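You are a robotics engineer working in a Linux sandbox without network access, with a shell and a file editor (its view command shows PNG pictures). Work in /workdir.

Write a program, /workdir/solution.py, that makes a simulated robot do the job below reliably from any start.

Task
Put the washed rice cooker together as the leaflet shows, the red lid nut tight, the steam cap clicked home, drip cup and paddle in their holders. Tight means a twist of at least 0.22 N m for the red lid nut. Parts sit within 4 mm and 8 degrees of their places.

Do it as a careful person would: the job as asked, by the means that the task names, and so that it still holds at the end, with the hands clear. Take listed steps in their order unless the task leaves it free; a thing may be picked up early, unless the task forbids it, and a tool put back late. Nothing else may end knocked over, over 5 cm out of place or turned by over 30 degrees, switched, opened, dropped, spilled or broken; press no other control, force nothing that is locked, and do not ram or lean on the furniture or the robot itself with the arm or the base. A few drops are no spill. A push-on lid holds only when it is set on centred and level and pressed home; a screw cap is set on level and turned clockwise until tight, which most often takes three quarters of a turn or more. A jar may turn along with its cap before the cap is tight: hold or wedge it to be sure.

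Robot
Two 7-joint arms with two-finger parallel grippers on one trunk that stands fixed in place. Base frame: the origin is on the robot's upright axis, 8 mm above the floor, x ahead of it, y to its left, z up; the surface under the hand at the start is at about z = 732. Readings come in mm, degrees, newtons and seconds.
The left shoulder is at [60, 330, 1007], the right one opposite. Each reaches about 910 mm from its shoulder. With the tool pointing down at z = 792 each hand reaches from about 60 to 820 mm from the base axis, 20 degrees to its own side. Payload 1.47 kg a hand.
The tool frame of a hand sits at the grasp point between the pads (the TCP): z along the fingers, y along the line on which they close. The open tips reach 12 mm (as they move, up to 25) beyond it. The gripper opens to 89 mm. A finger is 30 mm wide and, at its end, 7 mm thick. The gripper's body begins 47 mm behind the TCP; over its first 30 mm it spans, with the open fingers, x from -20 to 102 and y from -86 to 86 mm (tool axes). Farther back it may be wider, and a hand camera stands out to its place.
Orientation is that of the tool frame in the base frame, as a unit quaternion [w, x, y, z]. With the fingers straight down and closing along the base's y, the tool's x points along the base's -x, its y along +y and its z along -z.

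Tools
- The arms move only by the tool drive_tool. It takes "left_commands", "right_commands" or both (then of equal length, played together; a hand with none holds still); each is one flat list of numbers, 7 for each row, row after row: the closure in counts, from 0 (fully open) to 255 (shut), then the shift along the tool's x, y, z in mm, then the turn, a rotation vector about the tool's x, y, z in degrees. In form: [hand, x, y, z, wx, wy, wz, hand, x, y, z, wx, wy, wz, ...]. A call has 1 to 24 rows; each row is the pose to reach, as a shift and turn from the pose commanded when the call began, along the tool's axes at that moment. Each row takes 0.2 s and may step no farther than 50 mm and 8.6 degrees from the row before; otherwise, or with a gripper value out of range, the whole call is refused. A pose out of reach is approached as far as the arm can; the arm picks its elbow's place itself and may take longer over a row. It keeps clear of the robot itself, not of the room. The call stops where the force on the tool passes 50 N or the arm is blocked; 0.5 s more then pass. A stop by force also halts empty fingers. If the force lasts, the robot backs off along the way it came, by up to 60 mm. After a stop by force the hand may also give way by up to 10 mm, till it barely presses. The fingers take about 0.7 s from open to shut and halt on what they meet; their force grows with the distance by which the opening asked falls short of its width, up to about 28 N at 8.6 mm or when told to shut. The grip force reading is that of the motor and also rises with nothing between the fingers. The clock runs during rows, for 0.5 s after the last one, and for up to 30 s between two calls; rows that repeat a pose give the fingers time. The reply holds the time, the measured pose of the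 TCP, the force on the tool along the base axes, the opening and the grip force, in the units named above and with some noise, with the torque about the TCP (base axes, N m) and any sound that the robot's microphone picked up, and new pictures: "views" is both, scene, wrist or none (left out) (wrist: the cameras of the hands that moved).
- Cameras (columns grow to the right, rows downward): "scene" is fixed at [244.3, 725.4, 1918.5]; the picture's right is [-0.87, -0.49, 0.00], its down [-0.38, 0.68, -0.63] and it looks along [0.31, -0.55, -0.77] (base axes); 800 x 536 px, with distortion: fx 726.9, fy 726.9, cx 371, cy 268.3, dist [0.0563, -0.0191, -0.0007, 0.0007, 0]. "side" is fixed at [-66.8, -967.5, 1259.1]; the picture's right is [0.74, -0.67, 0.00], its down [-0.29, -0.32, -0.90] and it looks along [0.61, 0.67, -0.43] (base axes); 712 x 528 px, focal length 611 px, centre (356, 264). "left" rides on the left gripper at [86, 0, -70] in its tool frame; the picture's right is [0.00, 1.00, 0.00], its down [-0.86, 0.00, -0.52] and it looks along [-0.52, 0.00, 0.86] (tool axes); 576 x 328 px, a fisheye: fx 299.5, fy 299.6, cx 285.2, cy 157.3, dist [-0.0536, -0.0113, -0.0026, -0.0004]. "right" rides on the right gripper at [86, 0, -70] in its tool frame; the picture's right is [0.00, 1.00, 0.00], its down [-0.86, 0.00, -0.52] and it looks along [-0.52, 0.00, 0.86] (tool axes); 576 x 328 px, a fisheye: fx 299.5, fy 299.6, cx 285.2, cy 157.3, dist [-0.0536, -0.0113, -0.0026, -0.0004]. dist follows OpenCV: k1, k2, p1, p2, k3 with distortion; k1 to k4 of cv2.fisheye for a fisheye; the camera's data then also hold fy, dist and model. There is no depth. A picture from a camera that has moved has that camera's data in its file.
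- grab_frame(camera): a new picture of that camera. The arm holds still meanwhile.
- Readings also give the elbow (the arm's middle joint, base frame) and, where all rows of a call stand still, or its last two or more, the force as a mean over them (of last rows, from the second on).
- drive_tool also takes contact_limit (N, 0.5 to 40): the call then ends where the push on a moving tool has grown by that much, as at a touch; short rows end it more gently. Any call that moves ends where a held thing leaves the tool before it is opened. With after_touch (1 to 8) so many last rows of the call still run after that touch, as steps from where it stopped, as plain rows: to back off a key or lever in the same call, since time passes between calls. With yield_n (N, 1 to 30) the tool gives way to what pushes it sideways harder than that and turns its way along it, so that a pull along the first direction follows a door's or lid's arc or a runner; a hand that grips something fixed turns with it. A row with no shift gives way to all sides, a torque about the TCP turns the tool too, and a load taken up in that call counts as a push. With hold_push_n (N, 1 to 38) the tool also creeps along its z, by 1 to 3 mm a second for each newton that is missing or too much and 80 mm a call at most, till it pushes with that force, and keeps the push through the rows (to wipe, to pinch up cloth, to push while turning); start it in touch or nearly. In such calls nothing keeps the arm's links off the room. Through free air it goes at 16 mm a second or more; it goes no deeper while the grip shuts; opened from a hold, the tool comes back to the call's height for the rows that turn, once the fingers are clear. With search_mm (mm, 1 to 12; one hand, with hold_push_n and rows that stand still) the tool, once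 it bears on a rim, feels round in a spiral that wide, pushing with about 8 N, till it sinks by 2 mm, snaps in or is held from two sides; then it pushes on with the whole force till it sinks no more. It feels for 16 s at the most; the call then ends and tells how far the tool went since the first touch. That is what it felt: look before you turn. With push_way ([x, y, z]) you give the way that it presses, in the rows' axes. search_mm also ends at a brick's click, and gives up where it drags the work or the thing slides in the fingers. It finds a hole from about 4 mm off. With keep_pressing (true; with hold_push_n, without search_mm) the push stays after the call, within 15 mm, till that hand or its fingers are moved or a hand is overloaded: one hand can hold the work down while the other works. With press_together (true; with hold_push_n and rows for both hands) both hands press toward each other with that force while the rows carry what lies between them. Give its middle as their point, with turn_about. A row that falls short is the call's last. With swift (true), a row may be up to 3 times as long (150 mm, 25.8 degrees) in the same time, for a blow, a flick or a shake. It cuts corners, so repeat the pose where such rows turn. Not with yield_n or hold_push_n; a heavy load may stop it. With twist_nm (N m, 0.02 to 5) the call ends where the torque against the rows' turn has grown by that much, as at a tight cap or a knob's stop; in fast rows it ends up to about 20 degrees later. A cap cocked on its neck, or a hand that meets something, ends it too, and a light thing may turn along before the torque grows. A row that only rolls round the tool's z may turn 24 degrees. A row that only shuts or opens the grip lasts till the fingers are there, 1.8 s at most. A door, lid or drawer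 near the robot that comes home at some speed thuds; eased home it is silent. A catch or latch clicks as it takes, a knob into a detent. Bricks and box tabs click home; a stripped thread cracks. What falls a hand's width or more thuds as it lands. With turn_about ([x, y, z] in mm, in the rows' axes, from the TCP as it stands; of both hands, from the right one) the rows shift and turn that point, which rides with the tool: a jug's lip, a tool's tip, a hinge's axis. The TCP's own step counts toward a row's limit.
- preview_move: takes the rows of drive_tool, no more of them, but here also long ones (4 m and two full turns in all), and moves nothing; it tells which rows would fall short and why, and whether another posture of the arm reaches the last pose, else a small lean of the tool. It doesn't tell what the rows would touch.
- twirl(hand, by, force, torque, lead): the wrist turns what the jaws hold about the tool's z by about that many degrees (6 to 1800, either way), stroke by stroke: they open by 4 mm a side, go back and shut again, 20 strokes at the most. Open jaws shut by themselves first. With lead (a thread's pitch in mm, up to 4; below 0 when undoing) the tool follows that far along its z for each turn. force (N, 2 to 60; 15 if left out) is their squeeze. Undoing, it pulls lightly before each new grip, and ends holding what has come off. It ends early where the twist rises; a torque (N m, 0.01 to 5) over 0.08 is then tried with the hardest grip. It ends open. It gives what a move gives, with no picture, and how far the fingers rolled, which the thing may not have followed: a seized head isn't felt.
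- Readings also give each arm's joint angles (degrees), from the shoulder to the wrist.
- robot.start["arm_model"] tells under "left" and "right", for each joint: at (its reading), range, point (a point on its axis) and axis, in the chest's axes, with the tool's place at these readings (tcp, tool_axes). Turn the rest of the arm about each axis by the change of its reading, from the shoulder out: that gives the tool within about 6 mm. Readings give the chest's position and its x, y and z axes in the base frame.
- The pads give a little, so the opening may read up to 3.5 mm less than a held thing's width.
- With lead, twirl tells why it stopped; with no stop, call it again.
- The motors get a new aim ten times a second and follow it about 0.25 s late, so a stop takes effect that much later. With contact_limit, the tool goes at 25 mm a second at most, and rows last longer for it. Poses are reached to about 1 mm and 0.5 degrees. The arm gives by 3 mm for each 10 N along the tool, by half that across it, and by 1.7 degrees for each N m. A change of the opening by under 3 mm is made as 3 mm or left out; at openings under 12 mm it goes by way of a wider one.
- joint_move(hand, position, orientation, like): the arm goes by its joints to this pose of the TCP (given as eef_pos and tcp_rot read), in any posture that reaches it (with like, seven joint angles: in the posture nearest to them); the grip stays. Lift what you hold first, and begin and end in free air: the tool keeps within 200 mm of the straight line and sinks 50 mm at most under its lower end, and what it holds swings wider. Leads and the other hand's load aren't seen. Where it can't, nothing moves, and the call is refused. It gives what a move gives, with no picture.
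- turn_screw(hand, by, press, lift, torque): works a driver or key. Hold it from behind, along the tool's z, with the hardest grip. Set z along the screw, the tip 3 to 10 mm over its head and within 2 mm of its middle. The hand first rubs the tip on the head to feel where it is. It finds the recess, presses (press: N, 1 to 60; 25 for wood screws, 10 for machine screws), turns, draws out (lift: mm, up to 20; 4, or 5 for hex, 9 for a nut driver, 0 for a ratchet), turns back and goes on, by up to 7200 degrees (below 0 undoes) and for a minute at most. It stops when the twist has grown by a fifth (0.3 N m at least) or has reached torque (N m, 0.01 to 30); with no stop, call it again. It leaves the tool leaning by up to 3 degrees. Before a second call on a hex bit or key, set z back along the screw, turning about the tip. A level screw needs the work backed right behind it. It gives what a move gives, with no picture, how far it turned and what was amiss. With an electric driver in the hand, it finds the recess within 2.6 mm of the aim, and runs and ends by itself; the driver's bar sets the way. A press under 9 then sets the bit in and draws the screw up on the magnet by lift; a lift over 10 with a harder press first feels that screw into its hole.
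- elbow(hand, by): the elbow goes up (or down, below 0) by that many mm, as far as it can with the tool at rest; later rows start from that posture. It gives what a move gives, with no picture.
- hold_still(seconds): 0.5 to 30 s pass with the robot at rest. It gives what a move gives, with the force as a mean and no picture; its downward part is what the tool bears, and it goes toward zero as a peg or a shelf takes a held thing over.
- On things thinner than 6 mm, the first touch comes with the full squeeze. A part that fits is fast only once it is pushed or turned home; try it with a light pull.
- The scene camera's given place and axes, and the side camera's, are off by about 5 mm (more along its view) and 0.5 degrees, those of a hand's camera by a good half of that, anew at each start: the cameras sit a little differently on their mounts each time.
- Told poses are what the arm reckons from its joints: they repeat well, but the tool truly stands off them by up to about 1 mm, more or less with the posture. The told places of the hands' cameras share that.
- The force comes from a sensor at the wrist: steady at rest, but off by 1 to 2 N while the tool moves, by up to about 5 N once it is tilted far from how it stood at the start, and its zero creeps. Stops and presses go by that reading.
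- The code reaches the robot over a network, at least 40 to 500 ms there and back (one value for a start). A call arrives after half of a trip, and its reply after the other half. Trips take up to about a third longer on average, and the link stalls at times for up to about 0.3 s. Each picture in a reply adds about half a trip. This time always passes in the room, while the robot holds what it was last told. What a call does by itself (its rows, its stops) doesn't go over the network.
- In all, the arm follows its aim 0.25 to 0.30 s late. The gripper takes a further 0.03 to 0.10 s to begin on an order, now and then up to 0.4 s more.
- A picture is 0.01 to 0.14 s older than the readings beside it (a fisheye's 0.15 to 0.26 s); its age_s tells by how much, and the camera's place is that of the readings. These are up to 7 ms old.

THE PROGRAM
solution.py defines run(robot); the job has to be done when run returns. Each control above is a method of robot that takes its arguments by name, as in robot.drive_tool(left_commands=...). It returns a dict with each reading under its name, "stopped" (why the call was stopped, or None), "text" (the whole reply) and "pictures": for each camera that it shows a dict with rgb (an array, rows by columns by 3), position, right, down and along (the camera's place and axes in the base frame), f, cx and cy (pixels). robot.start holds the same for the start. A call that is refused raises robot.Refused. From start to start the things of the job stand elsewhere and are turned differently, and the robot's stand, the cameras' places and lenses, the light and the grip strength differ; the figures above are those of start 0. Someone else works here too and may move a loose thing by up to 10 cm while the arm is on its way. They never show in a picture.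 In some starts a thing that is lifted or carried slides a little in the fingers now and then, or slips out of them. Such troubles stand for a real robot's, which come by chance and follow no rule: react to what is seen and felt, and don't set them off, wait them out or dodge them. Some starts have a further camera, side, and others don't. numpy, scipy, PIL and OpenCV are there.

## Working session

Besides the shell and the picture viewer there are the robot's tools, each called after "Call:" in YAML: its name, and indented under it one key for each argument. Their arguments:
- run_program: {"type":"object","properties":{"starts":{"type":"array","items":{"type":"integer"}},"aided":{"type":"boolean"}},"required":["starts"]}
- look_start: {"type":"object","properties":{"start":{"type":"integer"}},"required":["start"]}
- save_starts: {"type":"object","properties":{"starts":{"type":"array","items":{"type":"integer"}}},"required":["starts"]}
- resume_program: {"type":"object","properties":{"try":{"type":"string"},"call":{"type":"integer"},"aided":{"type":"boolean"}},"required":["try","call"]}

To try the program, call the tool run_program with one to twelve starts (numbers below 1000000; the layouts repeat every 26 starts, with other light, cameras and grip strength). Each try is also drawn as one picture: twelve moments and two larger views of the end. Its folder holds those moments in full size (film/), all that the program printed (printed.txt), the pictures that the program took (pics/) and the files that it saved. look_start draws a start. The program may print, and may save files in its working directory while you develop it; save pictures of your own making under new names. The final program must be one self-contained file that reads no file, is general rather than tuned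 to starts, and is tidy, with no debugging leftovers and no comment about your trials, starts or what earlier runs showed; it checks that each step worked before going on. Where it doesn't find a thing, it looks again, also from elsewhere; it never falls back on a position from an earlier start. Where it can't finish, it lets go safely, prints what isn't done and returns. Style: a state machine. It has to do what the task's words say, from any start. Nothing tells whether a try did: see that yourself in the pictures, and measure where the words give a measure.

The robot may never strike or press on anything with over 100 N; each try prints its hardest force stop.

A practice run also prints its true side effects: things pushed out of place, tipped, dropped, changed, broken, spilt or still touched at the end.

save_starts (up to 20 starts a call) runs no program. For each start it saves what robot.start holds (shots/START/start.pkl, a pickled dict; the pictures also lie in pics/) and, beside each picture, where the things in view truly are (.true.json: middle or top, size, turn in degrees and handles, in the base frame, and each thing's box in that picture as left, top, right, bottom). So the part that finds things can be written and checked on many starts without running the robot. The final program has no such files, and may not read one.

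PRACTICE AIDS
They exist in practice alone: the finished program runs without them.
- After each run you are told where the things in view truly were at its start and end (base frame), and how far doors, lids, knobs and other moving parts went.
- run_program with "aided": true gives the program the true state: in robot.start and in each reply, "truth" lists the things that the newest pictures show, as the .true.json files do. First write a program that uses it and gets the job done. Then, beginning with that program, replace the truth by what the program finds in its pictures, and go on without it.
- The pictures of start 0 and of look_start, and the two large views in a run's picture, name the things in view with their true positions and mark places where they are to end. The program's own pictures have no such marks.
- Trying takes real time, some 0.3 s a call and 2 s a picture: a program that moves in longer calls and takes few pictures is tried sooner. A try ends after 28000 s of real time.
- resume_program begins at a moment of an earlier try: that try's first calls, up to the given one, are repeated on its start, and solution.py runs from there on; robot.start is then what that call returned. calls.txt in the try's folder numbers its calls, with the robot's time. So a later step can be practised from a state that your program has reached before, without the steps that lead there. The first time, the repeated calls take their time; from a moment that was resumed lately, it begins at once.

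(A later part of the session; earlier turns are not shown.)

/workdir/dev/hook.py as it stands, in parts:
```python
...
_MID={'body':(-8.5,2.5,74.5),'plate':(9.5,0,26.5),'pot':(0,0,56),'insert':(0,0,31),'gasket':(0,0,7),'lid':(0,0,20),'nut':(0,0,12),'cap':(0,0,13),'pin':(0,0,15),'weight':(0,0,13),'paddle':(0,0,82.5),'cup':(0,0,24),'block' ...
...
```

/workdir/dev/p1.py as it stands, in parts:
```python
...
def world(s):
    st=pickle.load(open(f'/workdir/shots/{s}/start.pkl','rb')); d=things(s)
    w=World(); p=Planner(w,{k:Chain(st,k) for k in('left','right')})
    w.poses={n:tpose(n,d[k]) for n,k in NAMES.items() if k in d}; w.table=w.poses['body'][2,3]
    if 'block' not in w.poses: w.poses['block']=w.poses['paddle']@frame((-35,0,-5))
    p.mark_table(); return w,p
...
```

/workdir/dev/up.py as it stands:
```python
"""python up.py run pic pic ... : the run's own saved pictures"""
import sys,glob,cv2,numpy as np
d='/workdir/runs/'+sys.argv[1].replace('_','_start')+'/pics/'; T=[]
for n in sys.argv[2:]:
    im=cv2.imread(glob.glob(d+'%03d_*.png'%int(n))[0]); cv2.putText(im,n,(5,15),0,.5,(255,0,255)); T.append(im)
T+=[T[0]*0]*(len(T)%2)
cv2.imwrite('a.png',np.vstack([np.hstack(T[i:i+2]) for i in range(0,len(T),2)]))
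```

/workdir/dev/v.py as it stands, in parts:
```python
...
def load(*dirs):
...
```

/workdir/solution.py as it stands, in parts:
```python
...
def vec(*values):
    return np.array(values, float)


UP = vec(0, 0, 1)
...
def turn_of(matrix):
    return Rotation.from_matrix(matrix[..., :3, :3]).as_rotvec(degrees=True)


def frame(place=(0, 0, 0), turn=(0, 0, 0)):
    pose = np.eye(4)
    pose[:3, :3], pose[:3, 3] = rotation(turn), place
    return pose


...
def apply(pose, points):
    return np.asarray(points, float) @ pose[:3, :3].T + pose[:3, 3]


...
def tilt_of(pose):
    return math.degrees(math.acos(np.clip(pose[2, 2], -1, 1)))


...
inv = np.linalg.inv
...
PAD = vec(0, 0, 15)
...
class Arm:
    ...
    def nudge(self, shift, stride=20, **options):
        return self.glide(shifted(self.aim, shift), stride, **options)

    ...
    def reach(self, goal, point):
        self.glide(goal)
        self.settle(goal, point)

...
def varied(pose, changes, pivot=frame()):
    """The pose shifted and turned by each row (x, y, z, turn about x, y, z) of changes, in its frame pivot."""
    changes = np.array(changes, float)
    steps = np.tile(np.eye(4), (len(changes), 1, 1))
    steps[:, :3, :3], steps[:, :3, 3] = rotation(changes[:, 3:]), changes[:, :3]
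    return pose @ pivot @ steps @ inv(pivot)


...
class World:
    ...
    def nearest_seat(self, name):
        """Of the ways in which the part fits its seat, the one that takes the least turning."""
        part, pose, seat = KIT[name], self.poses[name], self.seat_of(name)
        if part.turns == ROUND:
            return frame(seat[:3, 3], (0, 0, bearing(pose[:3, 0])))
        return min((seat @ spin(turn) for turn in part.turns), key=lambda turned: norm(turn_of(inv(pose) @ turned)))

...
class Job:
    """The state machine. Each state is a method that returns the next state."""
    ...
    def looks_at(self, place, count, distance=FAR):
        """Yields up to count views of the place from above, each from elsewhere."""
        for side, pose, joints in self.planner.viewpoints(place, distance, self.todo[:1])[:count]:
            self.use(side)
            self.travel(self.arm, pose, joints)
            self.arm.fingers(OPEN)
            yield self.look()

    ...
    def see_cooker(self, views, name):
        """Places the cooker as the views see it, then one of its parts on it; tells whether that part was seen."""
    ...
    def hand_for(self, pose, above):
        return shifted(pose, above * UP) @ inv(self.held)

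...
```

View /workdir/runs/064_start178/film.png

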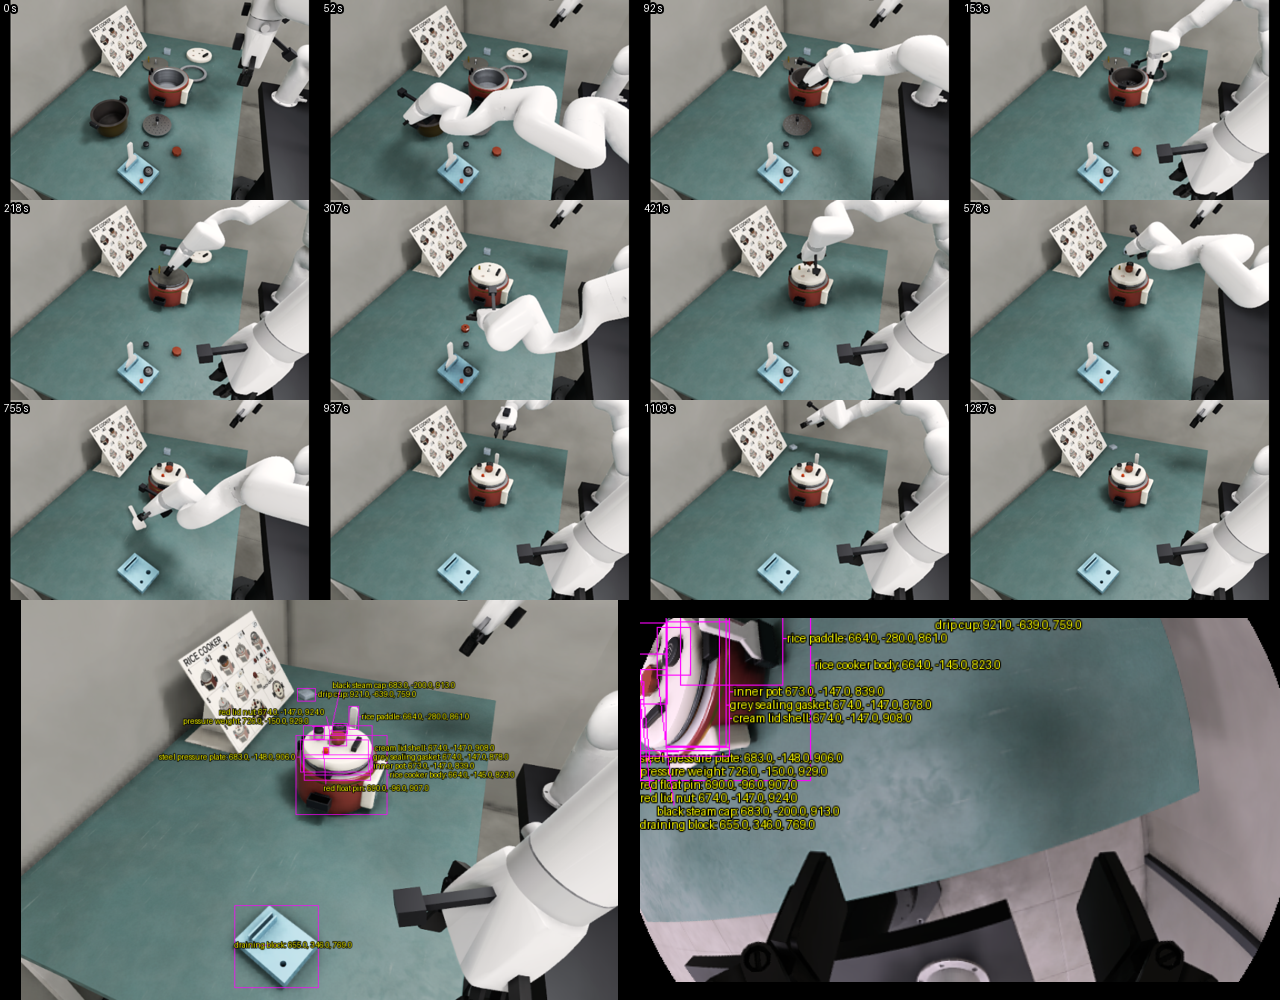

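```bash
cd /workdir; sed -n 195,284p solution.py; sed -n 428,560p solution.py; cat dev/mk.sh; ls src; cat dev/hook.py | head -80
```

```text
    """Round a thing's middle, there is more colour at radius inner than at outer; its solids from first on have it."""
    inner: float
    outer: float
    colour: np.ndarray
    first: int = 0


@dataclass
class Hold:
    """A family of grips on a part in rest: the pads close on width round point, and stay above point's height.

    They open by play more. With touch, the tips first feel for what is under them and back off by that much.
    """
    point: tuple
    width: float
    headings: tuple
    leans: tuple
    play: float = 14
    cost: float = 0
    seats: bool = True
    touch: float = None
    rest: np.ndarray = field(default_factory=frame)


@dataclass
class Part:
    """Solids take up room; marks are edges to see, the outline first; middle is a height on the axis.

    The part slides by entry into its seat on host; it may do so at cant, which takes less reach.
    It is carried at slant, and may come to hang lower by sag.
    """
    label: str
    solids: list
    marks: list
    middle: float
    blobs: list
    turns: tuple = (0,)
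    holds: list = ()
    host: str = None
    seat: np.ndarray = None
    entry: float = 0
    sag: float = 30
    slant: np.ndarray = field(default_factory=frame)
    cant: np.ndarray = field(default_factory=frame)
    on_block: np.ndarray = None
    points_at: tuple = None
    rests: list = ()
    underside: list = ()

    def __post_init__(self):
        self.hull = np.array([point for solid in self.solids for point in solid.outline()])
        self.radius = norm(self.hull - self.middle * UP).max()

    def centre(self, pose):
        return apply(pose, self.middle * UP)

    def attitudes(self):
        """The ways in which the part can lie on the origin."""
        return [spin(heading) @ rest for rest in self.rests or [frame()]
                for heading in ((0,) if self.turns == ROUND and tilt_of(rest) % 180 < 1 else range(0, 360, 30))]

    def level(self, pose):
        """A frame with the base's axes at the middle of the part, in the frame of the part at pose."""
        return inv(pose) @ frame(self.centre(pose))


def rectangle(x, y, z):
    return Line([(x, y, z), (-x, y, z), (-x, -y, z), (x, -y, z), (x, y, z)])


def pair(box):
    return [box, Box(box.x, (-box.y[1], -box.y[0]), box.z, box.bevel)]


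def tipped(tilt, middle, height, roll=0):
    """A rest in which a part is tilted towards x, with its middle at height over the origin."""
    return frame((0, 0, height), (0, tilt, 0)) @ frame((0, 0, -middle), (0, 0, roll))


def shifting(point, width, rest):
    """Grips with which to turn a lying part, and wide ones with which to fetch it askew out of a tight spot."""
    return [Hold(point, width, TWOFOLD, (0,), cost=3, seats=False, rest=rest),
            Hold(point, width, range(0, 360, 30), (15, 25, 38, 52, 65), 30, cost=ASKEW, seats=False, rest=rest)]


def righting(width, side, over):
    """Grips for a round part that lies on its side, stands in a tight spot or stands on its head."""
    return [*shifting((0, 0, 4), width, side),
            Hold((0, 0, 9), width, (0, 5, -5), range(8, 70, 6), cost=ASKEW, seats=False),
            Hold((width / 2 - 19, 0, 3), width, (0,), (55, 62, 68), cost=2, seats=False, rest=over)]
OPEN = 88.8
CAMERA_AT = vec(86, 0, -70)
CAMERA_ALONG = vec(-.52, 0, .86)
PAD = vec(0, 0, 15)
STRAIGHT_WRIST = 10


def tip_reach(opening):
    """How far the fingertips stand beyond the TCP: they swing forward as they close."""
    return math.sqrt(55 ** 2 - (opening / 2 - 9) ** 2) - 30.5


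OPEN_FINGERS = [Line([(x, side * y, z) for x, y, z in corners]) for side in (-1, 1) for corners in (
    [(14, 44, 10), (-14, 44, 10), (-14, 44.1, -24)], [(15, 47, 10.75), (15, 55, 10.75)],
    [(15, 52.2, 11), (15, 52.2, -4)])]


def finger_boxes(opening):
    """What the fingers hide from their camera, in the tool frame."""
    tip, pad = tip_reach(opening), opening / 2
    return [Box((-x, x), sorted((side * (pad + inner), side * (pad + outer))), (tip - back, tip - front))
            for side in (-1, 1)
            for x, inner, outer, front, back in
            ((15.5, 0, 10, 0, 40), (17, 3, 16, 22, 60), (19, 8, 25, 42, 75), (19, 8, 50, 60, 80))]


def hand_spheres(opening):
    """The hand as spheres (x, y, z, radius) in the tool frame."""
    tip, pad = tip_reach(opening), opening / 2
    finger = [(x, pad + 4, tip - back, 4) for x in (-12, 0, 12) for back in (3, 14)]
    finger += [(x, pad + 11, tip - back, 4) for x in (-3, 3) for back in (13, 26)]
    finger += [(x, pad + 6, tip - 28, 6) for x in (-10, 10)]
    finger += [(x, y, z, r) for x in (-10, 10) for y, z, r in
               ((pad + 10, tip - 45, 8), (pad + 24, tip - 60, 10), (pad / 2 + 45, -68, 16))]
    spheres = finger + [(x, -y, z, r) for x, y, z, r in finger]
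    spheres += [(0, y, -68, 22) for y in (-24, 0, 24)]
    spheres += [(0, 0, -112, 42), (48, 0, -92, 24), (86, 0, -68, 23), (88, 0, -95, 25), (-38, 0, -148, 36),
                (0, 0, -165, 48), (0, 0, -215, 50), (0, 0, -260, 50)]
    return np.array(spheres, float)


class Chain:
    """Kinematics of one arm, for many postures at once."""

    def __init__(self, start, side):
        model = start['arm_model'][side]
        chest = shifted(frame(), start['chest position'])
        chest[:3, :3] = np.transpose(start['chest axes'])
        self.zero = vec(*model['at'])
        self.low, self.high = np.transpose(model['range'])
        self.points = apply(chest, model['point'])
        self.axes = unit(np.array(model['axis']) @ chest[:3, :3].T)
        self.tool = chest @ frame(model['tcp'], turn_of(np.transpose(model['tool_axes'])))
        self.shoulder = self.points[0]
        self.roll_sense = round(self.axes[6] @ self.tool[:3, 2])

    def forward(self, joints):
        """Tool poses, and a point and the direction of each joint's axis."""
        pose = np.tile(np.eye(4), (len(joints), 1, 1))
        points, axes = [], []
        for point, axis, angle in zip(self.points, self.axes, (joints - self.zero).T):
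            points.append(pose[:, :3, :3] @ point + pose[:, :3, 3])
            axes.append(pose[:, :3, :3] @ axis)
            step = np.tile(np.eye(4), (len(joints), 1, 1))
            step[:, :3, :3] = rotation(angle[:, None] * axis)
            step[:, :3, 3] = point - step[:, :3, :3] @ point
            pose = pose @ step
        return pose @ self.tool, np.stack(points, 1), np.stack(axes, 1)

    def between(self, start, end, shares):
        """Poses and joints at these shares of the way by the joints from one (pose, joints) to another."""
        weights = np.c_[1 - shares, shares]
        poses, joints = map(np.array, zip(start, end))
        offsets = (poses - self.forward(joints)[0])[:, :3, 3]
        return shifted(self.forward(weights @ joints)[0], weights @ offsets), weights @ joints

    def solve(self, poses, seed=None, rise=0):
        """Elbow-up joint angles for the poses, and how strained each is (inf: out of reach, or when raised by rise)."""
        poses = np.asarray(poses)
        joints = np.zeros((len(poses), 7)) + (vec(0, 10, 0, 90, 0, 60, 0) if seed is None else seed)
        if seed is None:
            joints[:, 0] = self.axes[0, 2] * bearing(poses[:, :3, 3] - 200 * poses[:, :3, 2] - self.shoulder)
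        ease = vec(1, 1, .05, 1, 1, 1, 3)
        for _ in range(45):
            now, points, axes = self.forward(joints)
            miss = np.c_[poses[:, :3, 3] - now[:, :3, 3],
                         200 * np.radians(turn_of(poses[:, :3, :3] @ now[:, :3, :3].transpose(0, 2, 1)))]
            if norm(miss).max() < .05:
                break
            slopes = np.concatenate([np.cross(axes, now[:, None, :3, 3] - points), 200 * axes], 2)
            eased = slopes * ease[:, None]
            step = eased @ np.linalg.solve(slopes.transpose(0, 2, 1) @ eased + 50 * np.eye(6), miss[..., None])
            step = np.degrees(step[..., 0])
            step *= np.minimum(1, 15 / (np.abs(step[:, :6]).max(1, keepdims=True) + 1e-9))
            joints += step
            joints[:, 6] = wrap(joints[:, 6])
            joints[:, :6] = np.clip(joints[:, :6], self.low[:6], self.high[:6])
        reach = np.maximum(norm(points[:, 5] - self.shoulder), norm(points[:, 5] + rise * UP - self.shoulder))
        room = np.minimum(joints - self.low, self.high - joints).min(1)
        strain = (np.maximum(reach - 590, 0) / 35) ** 2 + (np.maximum(300 - reach, 0) / 50) ** 2 \
            + (joints[:, 4] / 90) ** 2 + (joints[:, 6] / 130) ** 2 + (np.maximum(joints[:, 5] - 110, 0) / 30) ** 2 \
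            + np.clip((2 * STRAIGHT_WRIST - joints[:, 5]) / STRAIGHT_WRIST, 0, 2.5)
        return joints, np.where((norm(miss) < .5) & (reach < (643 if rise else 647)) & (room > 6), strain, np.inf)


class Arm:
    """One arm: its latest readings, the pose that it was last told, and its moves."""

    def __init__(self, robot, side):
        self.robot, self.side = robot, side
        self.chain = Chain(robot.start, side)
        self.closure, self.heard = 0, ''
        self.read(robot.start)
        self.aim = self.pose

    def read(self, reply):
        w, x, y, z = reply[self.side + '_tcp_rot']
        self.pose = frame(reply[self.side + '_eef_pos'], Rotation.from_quat([x, y, z, w]).as_rotvec(degrees=True))
        self.joints = vec(*reply[self.side + '_joint angles'])
        self.force = vec(*reply[self.side + '_contact_force'])
        self.torque = vec(*reply[self.side + '_wrist_torque'])
        self.width = reply[self.side + '_width']
        self.stopped = reply['stopped'] or ('out of reach' if 'out of reach' in reply['text'] else None)
        self.heard += ' '.join(line for line in reply['text'].splitlines() if 'heard' in line)

    def drive(self, poses, **options):
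        rows = [[self.closure, *step[:3, 3], *turn_of(step)] for step in inv(self.aim) @ np.array(poses)]
        self.read(self.robot.drive_tool(**{self.side + '_commands': np.ravel(rows).tolist()}, **options))
        self.aim = self.pose if self.stopped else poses[-1]

    def glide(self, goal, stride=20, twist=6, point=vec(0, 0, 0), **options):
        """Goes to goal with point (tool frame) on a straight line; tells whether it got there without a stop."""
        start = self.aim
cd /workdir; cat src/a_geom.py src/b_kit.py src/d_arm.py src/c_vision.py src/e_plan.py src/f_job.py > solution.py
if [ "$1" != final ]; then cat dev/hook.py dev/model.py >> solution.py; echo >> solution.py; echo "$1" >> solution.py; fi
python -c "import solution"
a_geom.py
b_kit.py
c_vision.py
d_arm.py
e_plan.py
f_job.py

# ================= dev hook
import pickle as _pk, time as _time, sys as _sys, traceback as _tb
np.set_printoptions(precision=1, suppress=True, linewidth=220)
_NAMES={'body':'rice cooker body','pot':'inner pot','insert':'steaming insert','gasket':'grey sealing gasket','plate':'steel pressure plate','lid':'cream lid shell','nut':'red lid nut','cap':'black steam cap','pin':'red float pin','weight':'pressure weight','paddle':'rice paddle','cup':'drip cup','block':'draining block'}
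_SHORT={v:k for k,v in _NAMES.items()}
_MID={'body':(-8.5,2.5,74.5),'plate':(9.5,0,26.5),'pot':(0,0,56),'insert':(0,0,31),'gasket':(0,0,7),'lid':(0,0,20),'nut':(0,0,12),'cap':(0,0,13),'pin':(0,0,15),'weight':(0,0,13),'paddle':(0,0,82.5),'cup':(0,0,24),'block':(0,0,21)}
class _Rec:
    def __init__(s, robot, save=True):
        s.r=robot; s.Refused=robot.Refused; s.start=robot.start; s.n=0; s.T={}; s.t=0; s.fresh=set()
        s.f=open('log.pkl','wb') if save else None; s.dump(('start',{},dict(robot.start))); s.truth(robot.start)
    def dump(s,x):
        if s.f: _pk.dump(x,s.f); s.f.flush()
    def truth(s,r):
        if 'truth' in r and r.get('pictures'):
            s.fresh={_SHORT.get(t['name']) for t in r['truth']}; s.T.update({_SHORT[t['name']]:t for t in r['truth'] if t['name'] in _SHORT})
    def __getattr__(s,k):
        def f(**kw):
            try: r=getattr(s.r,k)(**kw)
            except s.Refused as e: s.dump((k,kw,str(e))); print('    REFUSED',k,str(e)[:150]); raise
            s.n+=1; s.dump((k,kw,dict(r))); s.truth(r); s.t=r.get('time',s.t)
            side=kw.get('hand') or ('left' if 'left_commands' in kw else 'right')
            if k in('drive_tool','joint_move'):
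                o={a:b for a,b in kw.items() if a in('contact_limit','twist_nm','yield_n','hold_push_n')}
                c=kw.get(side+'_commands')
                print('      .%d'%s.n,side[0],np.array(c[-7:]) if c else 'J %s'%np.round(r[side+'_joint angles']).astype(int),o or '',np.array(r[side+'_eef_pos']),'F',np.array(r[side+'_contact_force']),'T%.2f'%r[side+'_wrist_torque'][2],'w',r[side+'_width'],(r['stopped'] or '')[:70],*[l for l in r['text'].splitlines() if 'heard' in l])
            return r
        return f
def _err(n,pose):
    t=_R.T.get(n)
    if t is None or pose is None: return '-' if pose is None else '@%s'%pose[:3,3]
    per=360/len(KIT[n].turns); e=apply(pose,_MID[n])-t['centre']
    return 'err %s yaw %.1f tilt %.1f/%d%s'%(e,((bearing(pose[:3,0])-t['yaw']-90+per/2)%per-per/2)*(per>20),tilt_of(pose),t['tilt'],'' if n in _R.fresh else ' stale')
def _patch():
    tr,fi=World.track,World.find
    def track(s,n,views,prior,spread,pivot=frame()):
        p,sh=tr(s,n,views,prior,spread,pivot); d=inv(prior@pivot)@p@pivot
        print('   track',_sys._getframe(1).f_code.co_name,n,'%.2f'%sh,'d',d[:3,3],turn_of(d),_err(n,p),'| prior',_err(n,prior)); _LOG.append((_R.n,_sys._getframe(1).f_code.co_name,n,views,prior,spread,pivot,p,sh,dict(s.poses),dict(_R.T),set(_R.fresh))) if _KEEP else 0
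        return p,sh
    def find(s,n,*a,**k):
        p,m=fi(s,n,*a,**k); (m>0) and print('   find',n,'%.2f'%m,_err(n,p)); return p,m
    fp,hu=World.find_propped,World.hunt
    def find_propped(s,n,*a,**k):
        p,m=fp(s,n,*a,**k); print('   find',n,'%.2f'%m,_err(n,p),'propped'); return p,m
    def hunt(s,n,*a,**k):
        p,m=hu(s,n,*a,**k); (_sys._getframe(1).f_code.co_name in('see_held','follow','sight')) and print('   hunt',n,'%.2f'%m,_err(n,p)); return p,m
    World.find_propped,World.hunt=find_propped,hunt
    World.track,World.find=track,find
    import inspect
    for k in _STATES:
        def wrap_(k,f):
            def g(s,*a):
                print('==',k,s.todo[:1],'call',_R.n,'t %.0f'%_R.t,'cpu %.0f'%_time.process_time())
                n0=s.todo[0] if s.todo else None; r=f(s,*a)
                if k=='inspect':
                    q=inv(s.world.poses['body'])@s.world.poses[n0]; T=_R.T; B=frame(T['body']['centre'],(0,0,T['body']['yaw']+90))@frame(-vec(*_MID['body'])) if T else None
                    print('   INSP',n0,'est',apply(q,_MID[n0])[:2],'tilt %.1f'%tilt_of(q),'true',T and apply(inv(B),T[n0]['centre'])[:2],T and T[n0]['tilt'])
                if k=='plan' and s.todo and s.move: m=s.move; print('   move',m.side,m.kind,'w',m.grip.hold.width,'lean %.0f'%((180-tilt_of(m.grip.pose))*np.sign(m.grip.pose[2,0]+1e-6)),'cost %.1f'%m.cost,m.pick.joints.round(),m.put.joints.round())
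                return r
            return g
        if hasattr(Job,k): setattr(Job,k,wrap_(k,getattr(Job,k)))
_STATES='survey take_nut advance look_again plan approach search grasp carry set_down align lower tighten run_down centre click press release check inspect recover put_back give_up finish recentre press_cap leave_nut put_aside turn_cup probe_cup poise'.split()
def _inject():
    rng=np.random.default_rng(int(_R.start['left_eef_pos'][0]*10)+_SEED); carry=Job.carry; left=dict(_DROP)
    def c(s):
        mode=left.pop(s.name,None); arm=s.arm
        if mode=='tumble':
            p=(arm.pose@s.held)[:3,3]; sp=min(s.planner.free_spots(s.name),key=lambda q:norm(q[:3,3]-arm.chain.shoulder-(560,0,-270)))[:3,3]
            for k in range(60):
                h=shifted(tool(bearing(sp-arm.chain.shoulder)+rng.uniform(-80,80),rng.uniform(40,75))@spin(rng.choice([-1,1])*rng.uniform(90,170)),sp+(0,0,55+k))
                j,st=arm.chain.solve([h])
                if np.isfinite(st[0]) and s.planner.arm_gap(arm.side,h[None],j,70,(s.name,))[0]>12: break
            s.travel(arm,h); arm.fingers(70); arm.fingers(0); s.check_hold()
        if mode=='slip':
            ferry,swing=arm.ferry,arm.swing
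            def f(a,b,**o):
                if norm((a[0]-b[0])[:2,3])<100: return ferry(a,b,**o)
                del arm.ferry; t=rng.uniform(.1,1); print('   INJECT at %.2f'%t)
                P,J=arm.chain.between(a,b,np.array([t])); ferry(a,(P[0],J[0])); arm.fingers(arm.width+12); arm.fingers(0); s.check_hold()
            arm.ferry=f
```

```bash
cd /workdir; grep -n "left the tool" runs/064_start178/calls.txt | cut -c1-200; ls runs/064_start178/pics | grep png | tail -55 | tr '\n' ' '; tail -150 runs/064_start178/calls.txt | head -40 | cut -c1-220; cat dev/slips.py | head -40
```

```text
526_left.png 530_left.png 534_left.png 537_left.png 542_left.png 547_right.png 563_right.png 566_right.png 583_right.png 590_right.png 593_right.png 597_right.png 601_right.png 614_right.png 619_right.png 622_right.png 625_right.png 628_right.png 631_right.png 636_right.png 640_right.png 643_right.png 647_right.png 650_right.png 653_right.png 658_right.png 662_right.png 665_right.png 668_right.png 671_right.png 674_right.png 680_right.png 684_right.png 687_right.png 690_right.png 693_right.png 696_right.png 701_right.png 705_right.png 709_right.png 712_right.png 715_right.png 718_right.png 723_right.png 727_right.png 730_right.png 733_right.png 736_right.png 739_right.png 745_right.png 749_right.png 752_right.png 755_right.png 758_right.png 761_right.png 556 977.3 s drive_tool
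557 978.9 s drive_tool
558 981.6 s joint_move
559 982.8 s drive_tool
560 983.9 s hold_still
561 984.0 s grab_frame
562 987.0 s joint_move
563 989.9 s joint_move
564 990.9 s hold_still
565 991.0 s grab_frame
566 994.0 s joint_move
567 995.1 s hold_still
568 995.2 s grab_frame
569 1002.4 s joint_move
570 1003.5 s hold_still
571 1003.6 s grab_frame
572 1004.8 s joint_move
573 1005.9 s hold_still
574 1006.0 s grab_frame
575 1007.5 s joint_move
576 1008.6 s hold_still
577 1008.7 s grab_frame
578 1022.4 s drive_tool
579 1024.5 s joint_move
580 1026.2 s joint_move
581 1027.3 s hold_still
582 1027.4 s grab_frame
583 1030.2 s joint_move
584 1032.7 s joint_move
585 1033.8 s hold_still
586 1033.9 s grab_frame
587 1036.6 s joint_move
588 1037.7 s hold_still
589 1037.8 s grab_frame
590 1045.7 s joint_move
591 1046.8 s hold_still
592 1046.9 s grab_frame
593 1048.3 s joint_move
594 1049.4 s hold_still
595 1049.5 s grab_frame
import glob,re,os
for d in sorted(glob.glob('/workdir/runs/*')):
    f=d+'/printed.txt'
    if not os.path.exists(f): continue
    L=open(f).read().splitlines()
    if any('INJECT' in l for l in L): continue
    st=''; out=[]
    for i,l in enumerate(L):
        if l.startswith('== '): st=' '.join(l.split()[1:3])
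        if 'held thing left' in l and l.strip().startswith('.'):
            out.append('%s %s'%(st,re.findall(r'\[[^\]]*\]',l)[1]))
    end=[l for l in L if l.startswith('END')]
    if out: print(os.path.basename(d),' | '.join(out),'=>',end[-1][:70] if end else '')
```

```bash
cd /workdir/dev; sed -n 535,562p ../runs/064_start178/calls.txt | tr '\n' ';'; python up.py 064_178 601 614 619 622 625 628; python - <<E
import json
for n in (601,614,619,622,625,628):
    d=json.load(open('/workdir/runs/064_start178/pics/%d_right.json'%n)); print(n,d.get('position'),d.get('along'),d.get('time_s'))
E
sed -n 560,660p ../solution.py
```

```text
535 941.5 s drive_tool;536 942.6 s hold_still;537 942.7 s grab_frame;538 945.8 s joint_move;539 946.9 s hold_still;540 947.0 s grab_frame;541 950.1 s joint_move;542 953.1 s joint_move;543 954.2 s hold_still;544 954.3 s grab_frame;545 959.3 s joint_move;546 962.7 s joint_move;547 963.8 s hold_still;548 963.9 s grab_frame;549 965.2 s drive_tool;550 966.2 s drive_tool;551 968.7 s drive_tool;552 969.9 s drive_tool;553 970.9 s drive_tool;554 974.1 s drive_tool;555 976.3 s drive_tool;556 977.3 s drive_tool;557 978.9 s drive_tool;558 981.6 s joint_move;559 982.8 s drive_tool;560 983.9 s hold_still;561 984.0 s grab_frame;562 987.0 s joint_move;601 [819.1, -588.3, 977.6] [-0.0201, 0.0002, -0.9998] None
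614 [661.1, -649.4, 1079.8] [0.3658, 0.1768, -0.9138] None
619 [732.0, -453.1, 1080.1] [0.1774, -0.3635, -0.9146] None
622 [754.3, -570.1, 1108.4] [0.1093, -0.0398, -0.9932] None
625 [835.6, -607.3, 968.4] [0.3795, -0.1384, -0.9148] None
628 [808.4, -598.0, 1033.2] [0.3793, -0.1385, -0.9149] None
        start = self.aim
        shift, turn = apply(goal, point) - apply(start, point), turn_of(inv(start) @ goal)
        count = max(1, math.ceil(max(norm((goal - start)[:3, 3]) / stride, norm(turn) / twist)))
        poses = [shifted(start @ frame(point, turn * t), shift * t) @ frame(-point)
                 for t in np.arange(1, count + 1) / count]
        for first in range(0, count, 24):
            self.drive(poses[first:first + 24], **options)
            if self.stopped:
                return False
        return True

    def nudge(self, shift, stride=20, **options):
        return self.glide(shifted(self.aim, shift), stride, **options)

    def settle(self, goal, point):
        """Works off the joints' friction until the readings put point (tool frame) where goal has it."""
        for gain in (.8, .6, .5, .5, .5):
            miss, turn = apply(goal, point) - apply(self.pose, point), turn_of(inv(self.pose) @ goal)
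            if norm(miss[:2]) < .45 and abs(miss[2]) < 1 and norm(turn) < .6:
                return
            if norm(miss) > 8:
                raise Trouble('the %s arm does not get to its place' % self.side)
            aim = self.aim @ frame(point, turn * gain * (norm(turn) > .3)) @ frame(-vec(*point))
            self.glide(shifted(aim, miss * gain))

    def reach(self, goal, point):
        self.glide(goal)
        self.settle(goal, point)

    def sink(self, goal, limit, stride=4, up=UP):
        """Goes straight against up to goal's level; tells whether something that bears limit stopped it."""
        for _ in range(4):
            before = self.pose
            if self.nudge((goal - self.pose)[:3, 3] @ up * up, stride, contact_limit=limit):
                return False
            if (before - self.pose)[:3, 3] @ up < 1:
                break
        return True

    def screw(self, angle, twist, pitch=0, **options):
        """Rolls the hand by angle, following a thread; tells whether it got there without a stop."""
        steps = np.linspace(0, angle, 1 + max(1, math.ceil(abs(angle) / twist)))[1:]
        self.drive([self.aim @ frame((0, 0, pitch * step / 360), (0, 0, step)) for step in steps], **options)
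        return not self.stopped

    def swing(self, pose, joints, splits=3):
        """Goes to pose by the joints; in halves where the robot refuses that way, or it bows too far to be kept to."""
        way, postures = self.chain.between((self.aim, self.joints), (pose, joints), np.linspace(0, 1, 9))
        places = way[:, :3, 3]
        dip, bow = places[[0, -1], 2].min() - places[:, 2].min(), norm(places - np.linspace(*places[[0, -1]], 9)).max()
        x, y, z, w = Rotation.from_matrix(pose[:3, :3]).as_quat().tolist()
        if not splits or (dip < 30 and bow < 150):
            try:
                self.read(self.robot.joint_move(hand=self.side, position=pose[:3, 3].tolist(),
                                                orientation=[w, x, y, z], like=joints.tolist()))
                self.aim = self.pose if self.stopped else pose
                return self.check_way()
            except self.robot.Refused:
                if not splits:
                    raise
        self.swing(way[4], postures[4], splits - 1)
        self.swing(pose, joints, splits - 1)

    def ferry(self, start, end, **options):
        """Goes from one (pose, joints) to another, starting and ending softly so that a load is not shaken loose."""
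        probe, _ = self.chain.between(start, end, np.linspace(0, 1, 11))
        steps = inv(probe[:-1]) @ probe[1:]
        count = 3 + 10 * max(norm(steps[:, :3, 3]).max() / 20, norm(turn_of(steps)).max() / 4.5)
        legs = math.ceil(count / 24)
        eased = np.sin(np.linspace(0, math.pi / 2, 1 + math.ceil(count / legs))[1:]) ** 2
        for leg in range(legs):
            self.drive(self.chain.between(start, end, (leg + eased) / legs)[0], **options)
            self.check_way()

    def check_way(self):
        if self.stopped:
            raise Trouble('the %s arm was stopped on its way: %s' % (self.side, self.stopped))

    def fingers(self, opening):
        closure = round(float(np.clip(255 * (1 - opening / OPEN), 0, 255)))
        if closure != self.closure:
            self.closure = closure
            self.drive([self.aim])

    def picture(self):
        self.read(self.robot.hold_still(seconds=.5))
        return self.robot.grab_frame(camera=self.side)['pictures'][self.side]


# ---------------------------------------------------------------- seeing

TABLE_ABOUT = 732
SURE = .52
FLAT_TOPS = ('block', 'lid')
ON_TABLE = (3, 3, .7, 0, 0, 3)
IN_PLACE = (1.5, 1.5, .7, 0, 0, 1)
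IN_HAND = (2, .5, 2, 1.5, 3, 1.5)
LEANING = (1.5, 1.5, .7, 0, 3, 1)
SLID = (3, .5, 4, 3, 3, 1.5)
SEARCHED = (9, 9, 1, 0, 0, 9)
PROPPED = (9, 9, 12, 9, 9, 9)
```

View /workdir/dev/a.png

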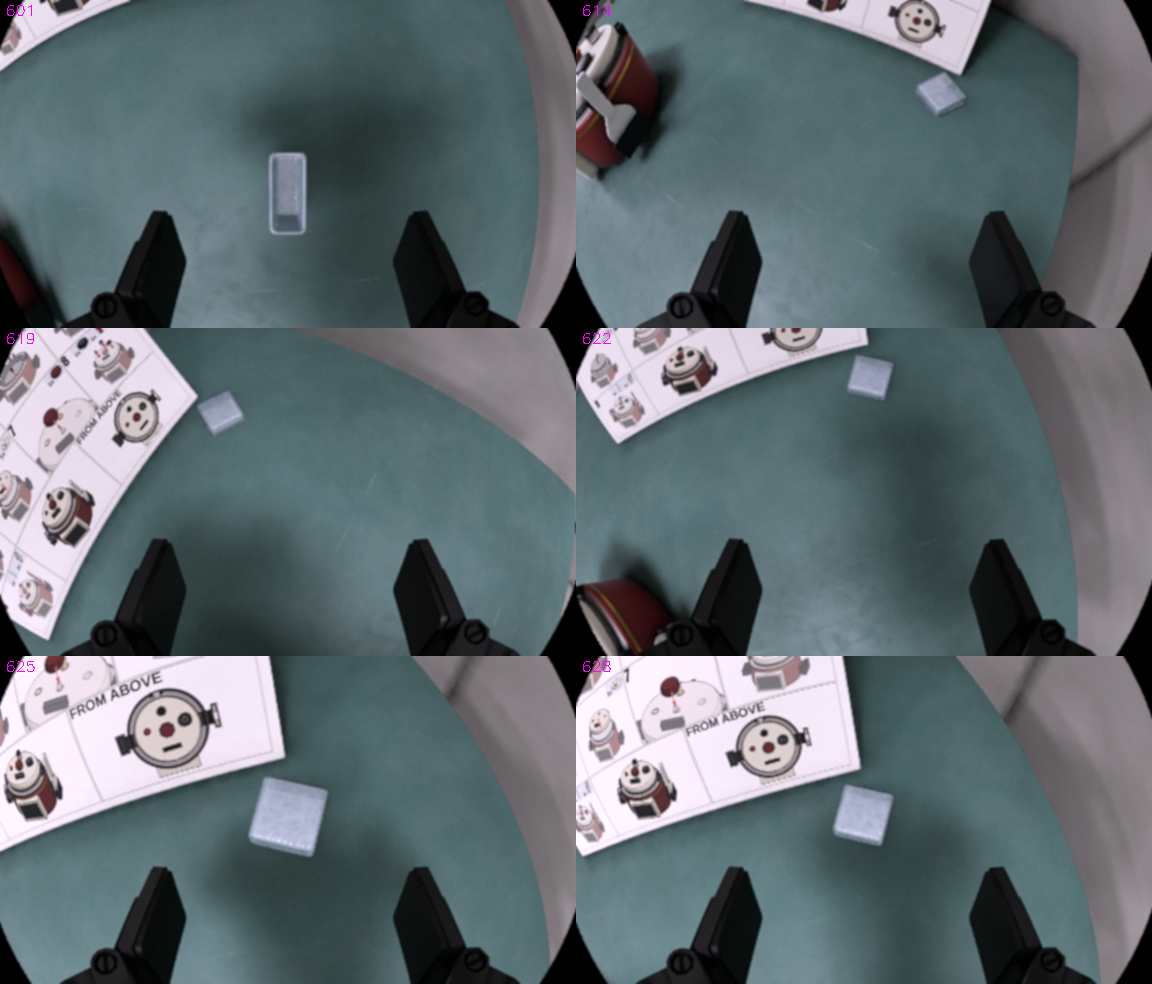

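```bash
cd /workdir; sed -n 80,200p dev/hook.py; cat dev/model.py | head -60; grep -h "INSP paddle" runs/0[4-6]*/printed.txt | tail -40; grep -n "PADDLE" src/*.py | grep -v FLAT
```

```text
            arm.ferry=f
        return carry(s)
    Job.carry=c; fin=Job.finish
    def f(s):
        if _DROP and _SKIP and len(s.todo)>1: print('Not done: SKIP',s.todo.pop(0)); s.failures=0; s.failed_moves=[]; return s.plan
        return fin(s)
    Job.finish=f
_KNOWN=None; _DOUBT=False; _SKIP=False; _DROP={}; _SEED=0; _PRE=False
_LOG=[]; _KEEP=False; _ONLY=None
def run(robot, save=True):
    global _R,_J
    if 'arm_model' not in robot.start: robot.start.update(ARM_MODEL)
    _R=_Rec(robot,save); _inject(); _patch(); _J=Job(_R)
    if _ONLY: _J.todo=list(_ONLY)
    _J.doubt_cup=_DOUBT
    if _PRE:
        for a in _J.arms.values(): a.closure=1; a.fingers(OPEN)
        def stock(views):
            w=_J.world; w.table=_R.T['body']['foot_top_z'][0]; _R.grab_frame(camera='scene')
            for n,t in _R.T.items(): w.poses[n]=frame((*t['centre'][:2],t['foot_top_z'][0]),(0,0,t['yaw']+90))@frame(-vec(*_MID[n])*(1,1,0))
            if 'block' not in w.poses: w.poses['block']=w.poses['paddle']@inv(KIT['paddle'].on_block)
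            _J.done=ORDER[:ORDER.index(_ONLY[0])]
            for n in _J.done: w.poses.setdefault(n,w.seat_of(n))
        def stock2(views):
            w=_J.world; w.table=_KNOWN.pop('table')
            for n,(x,y,yaw) in _KNOWN.items(): w.poses[n]=frame((x,y,w.table),(0,0,yaw+90))@frame(-vec(*_MID[n])*(1,1,0))
            _J.done=ORDER[:ORDER.index(_ONLY[0])]
            for n in _J.done: w.poses.setdefault(n,w.seat_of(n))
            w.set_block(w.poses['block'],[n for n in ON_BLOCK if n not in w.poses])
        _J.world.take_stock=stock2 if _KNOWN else stock
        def area(): _J.planner.area=np.float32([(450,-650),(880,-650),(880,400),(450,400)])
        _J.planner.mark_table=area
    try: _J.run()
    except Exception: print(_tb.format_exc())
    o=[]
    if _R.T:
        _R.grab_frame(camera='scene'); T=_R.T
        def seat(n): return frame() if n=='body' else seat(KIT[n].host)@KIT[n].seat
        B=frame(T['body']['centre'],(0,0,T['body']['yaw']+90))@frame(-vec(*_MID['body'])); B[2,3]=T['body']['foot_top_z'][0]
        for n in [n for n in ORDER if n in T]:
            e=norm(apply(inv(B),T[n]['centre'])-apply(seat(n),_MID[n]))
            if e>2.9 or T[n]['tilt']>3: o.append('%s %.1f/%d'%(n,e,T[n]['tilt']))
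    print('END',_J.todo[:1],'t%.0f'%_R.t,*o)
    if save: print(' '*2600)
ARM_MODEL={'arm_model': {'left': {'at': [94.77, -26.08, -57.63, 116.81, -22.23, 78.74, -135.54], 'range': [[-175.0, 175.0], [-116.0, 118.0], [-175.0, 175.0], [-3.0, 181.0], [-175.0, 175.0], [-95.0, 178.0], [-175.0, 175.0]], 'point': [[60.0, 330.0, 0.0], [60.0, 330.0, 0.0], [70.7, 458.4, 263.2], [112.8, 429.5, 275.5], [382.8, 205.0, 279.1], [382.8, 205.0, 279.1], [436.9, 151.6, 182.1]], 'axis': [[0.0, 0.0, -1.0], [0.9965, -0.0832, 0.0], [-0.0366, -0.4381, -0.8982], [0.5966, 0.7115, -0.3713], [-0.6991, 0.688, 0.195], [0.7014, 0.7128, -0.0003], [0.0, 0.0005, 1.0]], 'slides': [False, False, False, False, False, False, False], 'tcp': [437.0, 151.6, 32.3], 'tool_axes': [[-1.0, 0.0013, 0.0], [0.0013, 1.0, -0.0005], [0.0, -0.0005, -1.0]]}, 'right': {'at': [64.68, -30.04, -36.41, 121.88, -17.34, 83.45, -145.77], 'range': [[-175.0, 175.0], [-116.0, 118.0], [-175.0, 175.0], [-3.0, 181.0], [-175.0, 175.0], [-95.0, 178.0], [-175.0, 175.0]], 'point': [[60.0, -330.0, 0.0], [60.0, -330.0, 0.0], [-2.7, -462.6, 253.6], [41.1, -442.9, 274.8], [342.6, -266.1, 308.8], [342.6, -266.1, 308.8], [405.3, -223.3, 211.7]], 'axis': [[0.0, 0.0, 1.0], [-0.9039, 0.4277, 0.0], [-0.2141, -0.4525, 0.8657], [-0.5077, 0.8087, 0.2971], [0.8217, 0.5582, -0.1151], [-0.5619, 0.8272, 0.0011], [-0.0015, 0.0003, -1.0]], 'slides': [False, False, False, False, False, False, False], 'tcp': [405.1, -223.3, 61.9], 'tool_axes': [[-1.0, 0.0008, 0.0015], [0.0008, 1.0, 0.0003], [-0.0015, 0.0003, -1.0]]}}}
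   INSP paddle est [  -0.8 -132.2] tilt 0.4 true [  -1.2 -131.8] 0
   INSP paddle est [   1.5 -133. ] tilt 1.7 true [   1.6 -133.1] 2
   INSP paddle est [  -0.4 -132.8] tilt 1.6 true [  -0.4 -133.5] 1
   INSP paddle est [   1.6 -134.9] tilt 4.3 true [   0.3 -135.1] 4
   INSP paddle est [  -1.2 -133.6] tilt 2.4 true [  -2.6 -134. ] 2
   INSP paddle est [   0.4 -133.5] tilt 2.2 true [  -1.6 -134. ] 2
   INSP paddle est [  -0.7 -133.7] tilt 2.4 true [  -1.6 -134. ] 2
   INSP paddle est [  -0.6 -132.9] tilt 1.5 true [  -0.2 -132.9] 1
   INSP paddle est [   0.4 -132.9] tilt 1.4 true [  -0.5 -133.7] 1
   INSP paddle est [  -0.8 -132.7] tilt 1.0 true [  -0.6 -132.5] 1
   INSP paddle est [  -0.4 -132.2] tilt 1.3 true [  -2.1 -132.4] 1
   INSP paddle est [  -0.6 -132.9] tilt 1.7 true [   0.2 -133.3] 1
   INSP paddle est [   0.6 -133.2] tilt 1.8 true [   1.  -133.2] 2
   INSP paddle est [   0.6 -133.1] tilt 1.8 true [   1.  -133.2] 2
   INSP paddle est [   2.3 -134.5] tilt 3.7 true [   0.6 -134.8] 4
   INSP paddle est [  -0.1 -132.9] tilt 1.4 true [  -1.3 -133.6] 1
   INSP paddle est [   0.3 -133.1] tilt 2.2 true [  -0.9 -133.7] 2
   INSP paddle est [  -0.  -133.4] tilt 2.8 true [   0.2 -133.3] 3
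   INSP paddle est [   0.8 -132.8] tilt 1.5 true [   0.2 -132.3] 1
   INSP paddle est [   1.1 -133.2] tilt 2.2 true [   0.4 -133.2] 2
   INSP paddle est [   0.1 -132.5] tilt 1.3 true [  -0.7 -132.3] 1
   INSP paddle est [  -0.8 -133.2] tilt 1.8 true [  -1.5 -132.5] 2
   INSP paddle est [  -0.3 -132.8] tilt 1.3 true [  -0.5 -132.5] 1
   INSP paddle est [  -0.4 -133.9] tilt 3.0 true [  -0.7 -134.6] 3
   INSP paddle est [   0.4 -133. ] tilt 1.7 true [   0.1 -133.5] 1
   INSP paddle est [   1.3 -134.1] tilt 3.1 true [   2.2 -134.3] 3
   INSP paddle est [   1.2 -133.2] tilt 1.9 true [   1.  -133.5] 2
   INSP paddle est [  -0.3 -132.7] tilt 1.1 true [   0.  -133.7] 1
   INSP paddle est [  -0.  -133.6] tilt 2.4 true [  -1.5 -134.5] 2
   INSP paddle est [  -0.7 -132.9] tilt 1.3 true [  -1.5 -133.5] 1
   INSP paddle est [  -0.3 -132.7] tilt 1.2 true [  -0.2 -132.9] 1
   INSP paddle est [   0.1 -132.2] tilt 0.8 true [  -0.1 -132.2] 1
   INSP paddle est [   0.8 -133. ] tilt 1.7 true [   0.8 -132.7] 2
   INSP paddle est [   0.7 -134.5] tilt 3.8 true [   1.3 -134.3] 4
   INSP paddle est [  -0.7 -123.7] tilt 5.5 true [   0.3 -124.1] 6
   INSP paddle est [   1.6 -126.8] tilt 0.8 true [   2.  -127.3] 1
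   INSP paddle est [   0.3 -126.7] tilt 1.2 true [  -0.  -127.1] 1
   INSP paddle est [   0.2 -132.5] tilt 1.5 true [  -0.8 -133.3] 1
   INSP paddle est [  -0.9 -133.5] tilt 2.5 true [  -0.5 -133.7] 2
   INSP paddle est [   0.5 -133. ] tilt 1.6 true [   1.5 -133.4] 1
src/f_job.py:10:OFF_CENTRE, PADDLE_OFF_CENTRE = 2.4, 3.2
src/f_job.py:11:PADDLE_PLAY, PADDLE_LEAN, PADDLE_PRESS = 2, .9, .7
src/f_job.py:258:            wall = PADDLE_PLAY * side
src/f_job.py:259:        self.goal = varied(seat, [(wall, 0, now[2, 3], 0, side * PADDLE_LEAN, 0)], mouth)[0]
src/f_job.py:260:        pressed = varied(self.goal, [(0, 0, 0, 0, -side * PADDLE_PRESS, 0)], frame(apply(inv(self.held), PAD)))[0]
src/f_job.py:293:            views, allowed = self.looks_at(apply(poses[name], 70 * UP), 3, 280), PADDLE_OFF_CENTRE
```

```bash
cd /workdir; for d in runs/05[3-9]* runs/06[0-2]*; do tail -2 $d/solution.py | cut -c1-200 | tr '\n' ' '; echo " <- $d"; done | sort -u -k1,6 | head -20; ls runs/064_start175/pics | grep png | tr '\n' ' '; grep -n grab_frame runs/064_start175/calls.txt | tail -24 | tr '\n' ';'
```

```text
          [l for l in s['text'].splitlines() if 'heard' in l])     robot.grab_frame(camera='scene'); robot.grab_frame(camera='right')  <- runs/059_start160
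 _PRE=True; _ONLY=ORDER[10:]  <- runs/058_start160
 _PRE=True; _ONLY=ORDER[5:6]  <- runs/053_start145
 _PRE=True; _ONLY=ORDER[5:6]; ATTEMPTS=4; _KNOWN=dict(table=733.2,body=(641,22,-82),nut=(520,380,0))  <- runs/054_start145
 _PRE=True; _ONLY=ORDER[5:6]; ATTEMPTS=4; _KNOWN=dict(table=733.2,body=(641,22,-82),nut=(520,380,0),block=(601.1,491.5,-61),weight=(593,389,0),cup=(934,-373,-59))  <- runs/055_start145
 _PRE=True; _ONLY=ORDER[5:6]; _KNOWN=dict(table=733.2,body=(641,22,-82),nut=(520,380,0),block=(601.1,491.5,-61),weight=(593,389,0),cup=(934,-373,-59))  <- runs/056_start145
def run(robot):     Job(robot).run()  <- runs/057_start152
def run(robot):     Job(robot).run()  <- runs/057_start153
def run(robot):     Job(robot).run()  <- runs/057_start154
def run(robot):     Job(robot).run()  <- runs/057_start155
def run(robot):     Job(robot).run()  <- runs/057_start156
def run(robot):     Job(robot).run()  <- runs/057_start157
def run(robot):     Job(robot).run()  <- runs/057_start158
def run(robot):     Job(robot).run()  <- runs/057_start159
def run(robot):     Job(robot).run()  <- runs/057_start160
def run(robot):     Job(robot).run()  <- runs/057_start161
000_left.png 000_right.png 000_scene.png 000_side.png 004_left.png 007_left.png 011_left.png 015_left.png 019_right.png 023_right.png 026_right.png 030_right.png 035_left.png 054_left.png 072_left.png 078_right.png 098_right.png 108_right.png 115_right.png 131_right.png 137_right.png 142_right.png 145_right.png 161_right.png 172_right.png 178_right.png 196_right.png 210_right.png 214_right.png 229_right.png 238_right.png 307_right.png 312_right.png 324_right.png 334_right.png 354_left.png 372_left.png 383_left.png 390_right.png 402_right.png 414_right.png 418_right.png 423_left.png 441_right.png 462_right.png 465_right.png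 482_right.png 488_right.png 491_right.png 495_right.png 500_right.png 521_right.png 532_right.png 543_right.png 547_right.png 265:265 496.0 s grab_frame;269:269 504.0 s grab_frame;280:280 534.6 s grab_frame;290:290 549.4 s grab_frame;309:309 582.0 s grab_frame;326:326 617.4 s grab_frame;336:336 632.9 s grab_frame;343:343 646.9 s grab_frame;354:354 671.1 s grab_frame;365:365 687.6 s grab_frame;369:369 693.8 s grab_frame;374:374 705.5 s grab_frame;391:391 750.7 s grab_frame;411:411 796.0 s grab_frame;414:414 800.5 s grab_frame;430:430 823.3 s grab_frame;436:436 833.7 s grab_frame;439:439 839.0 s grab_frame;443:443 847.5 s grab_frame;447:447 858.6 s grab_frame;467:467 916.4 s grab_frame;478:478 938.3 s grab_frame;488:488 954.0 s grab_frame;492:492 960.9 s grab_frame;
```

```bash
cd /workdir; grep -n "def varied" -A8 solution.py; cat > dev/w1.py <<'E'
_PRE=True; _ONLY=['paddle']
_TW=[4,5,3,-4,-5,6,4.5,-4.5]
def _poise(self):
    seat = self.world.nearest_seat('paddle')
    now = inv(seat) @ self.arm.pose @ self.held
    self.goal = varied(seat, [(0, 0, now[2, 3], 0, 0, _TW[0])])[0]
    self.arm.nudge(1.5 * UP)
    f,t=self.arm.force,self.arm.torque
    self.arm.reach(self.hand_for(self.goal, 1), PAD)
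    print('EXP twist',_TW[0],'now',now[:3,3],turn_of(now),'dF',self.arm.force-f,'dT',np.round((self.arm.torque-t)*100))
    return self.release
def _show(self,tag):
    self.see_cooker(list(self.looks_at(apply(self.world.poses['paddle'], 70 * UP), 3, 280)),'paddle')
    q=inv(self.world.poses['body'])@self.world.poses['paddle']; T=_R.T; B=frame(T['body']['centre'],(0,0,T['body']['yaw']+90))@frame(-vec(*_MID['body']))
    print('EXP',tag,'est',apply(q,_MID['paddle'])[:2],'foot',q[:2,3],'tilt %.1f'%tilt_of(q),'true',apply(inv(B),T['paddle']['centre'])[:2],'tilt',T['paddle']['tilt'],'yaw',(T['paddle']['yaw']-T['body']['yaw'])%180-90,'body',T['body']['centre'],T['body']['yaw'])
def _advance(self):
    _show(self,'  at once')
    for _ in range(4): self.robot.hold_still(seconds=30)
    _show(self,'  later  ')
    _TW.pop(0)
    return self.plan if _TW else self.finish
Job.poise=_poise; Job.advance=_advance
E
bash dev/mk.sh "$(cat dev/w1.py)"
```

```text
800:def varied(pose, changes, pivot=frame()):
801-    """The pose shifted and turned by each row (x, y, z, turn about x, y, z) of changes, in its frame pivot."""
802-    changes = np.array(changes, float)
803-    steps = np.tile(np.eye(4), (len(changes), 1, 1))
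804-    steps[:, :3, :3], steps[:, :3, 3] = rotation(changes[:, 3:]), changes[:, :3]
805-    return pose @ pivot @ steps @ inv(pivot)
806-
807-
808-def grid(*spans):
```

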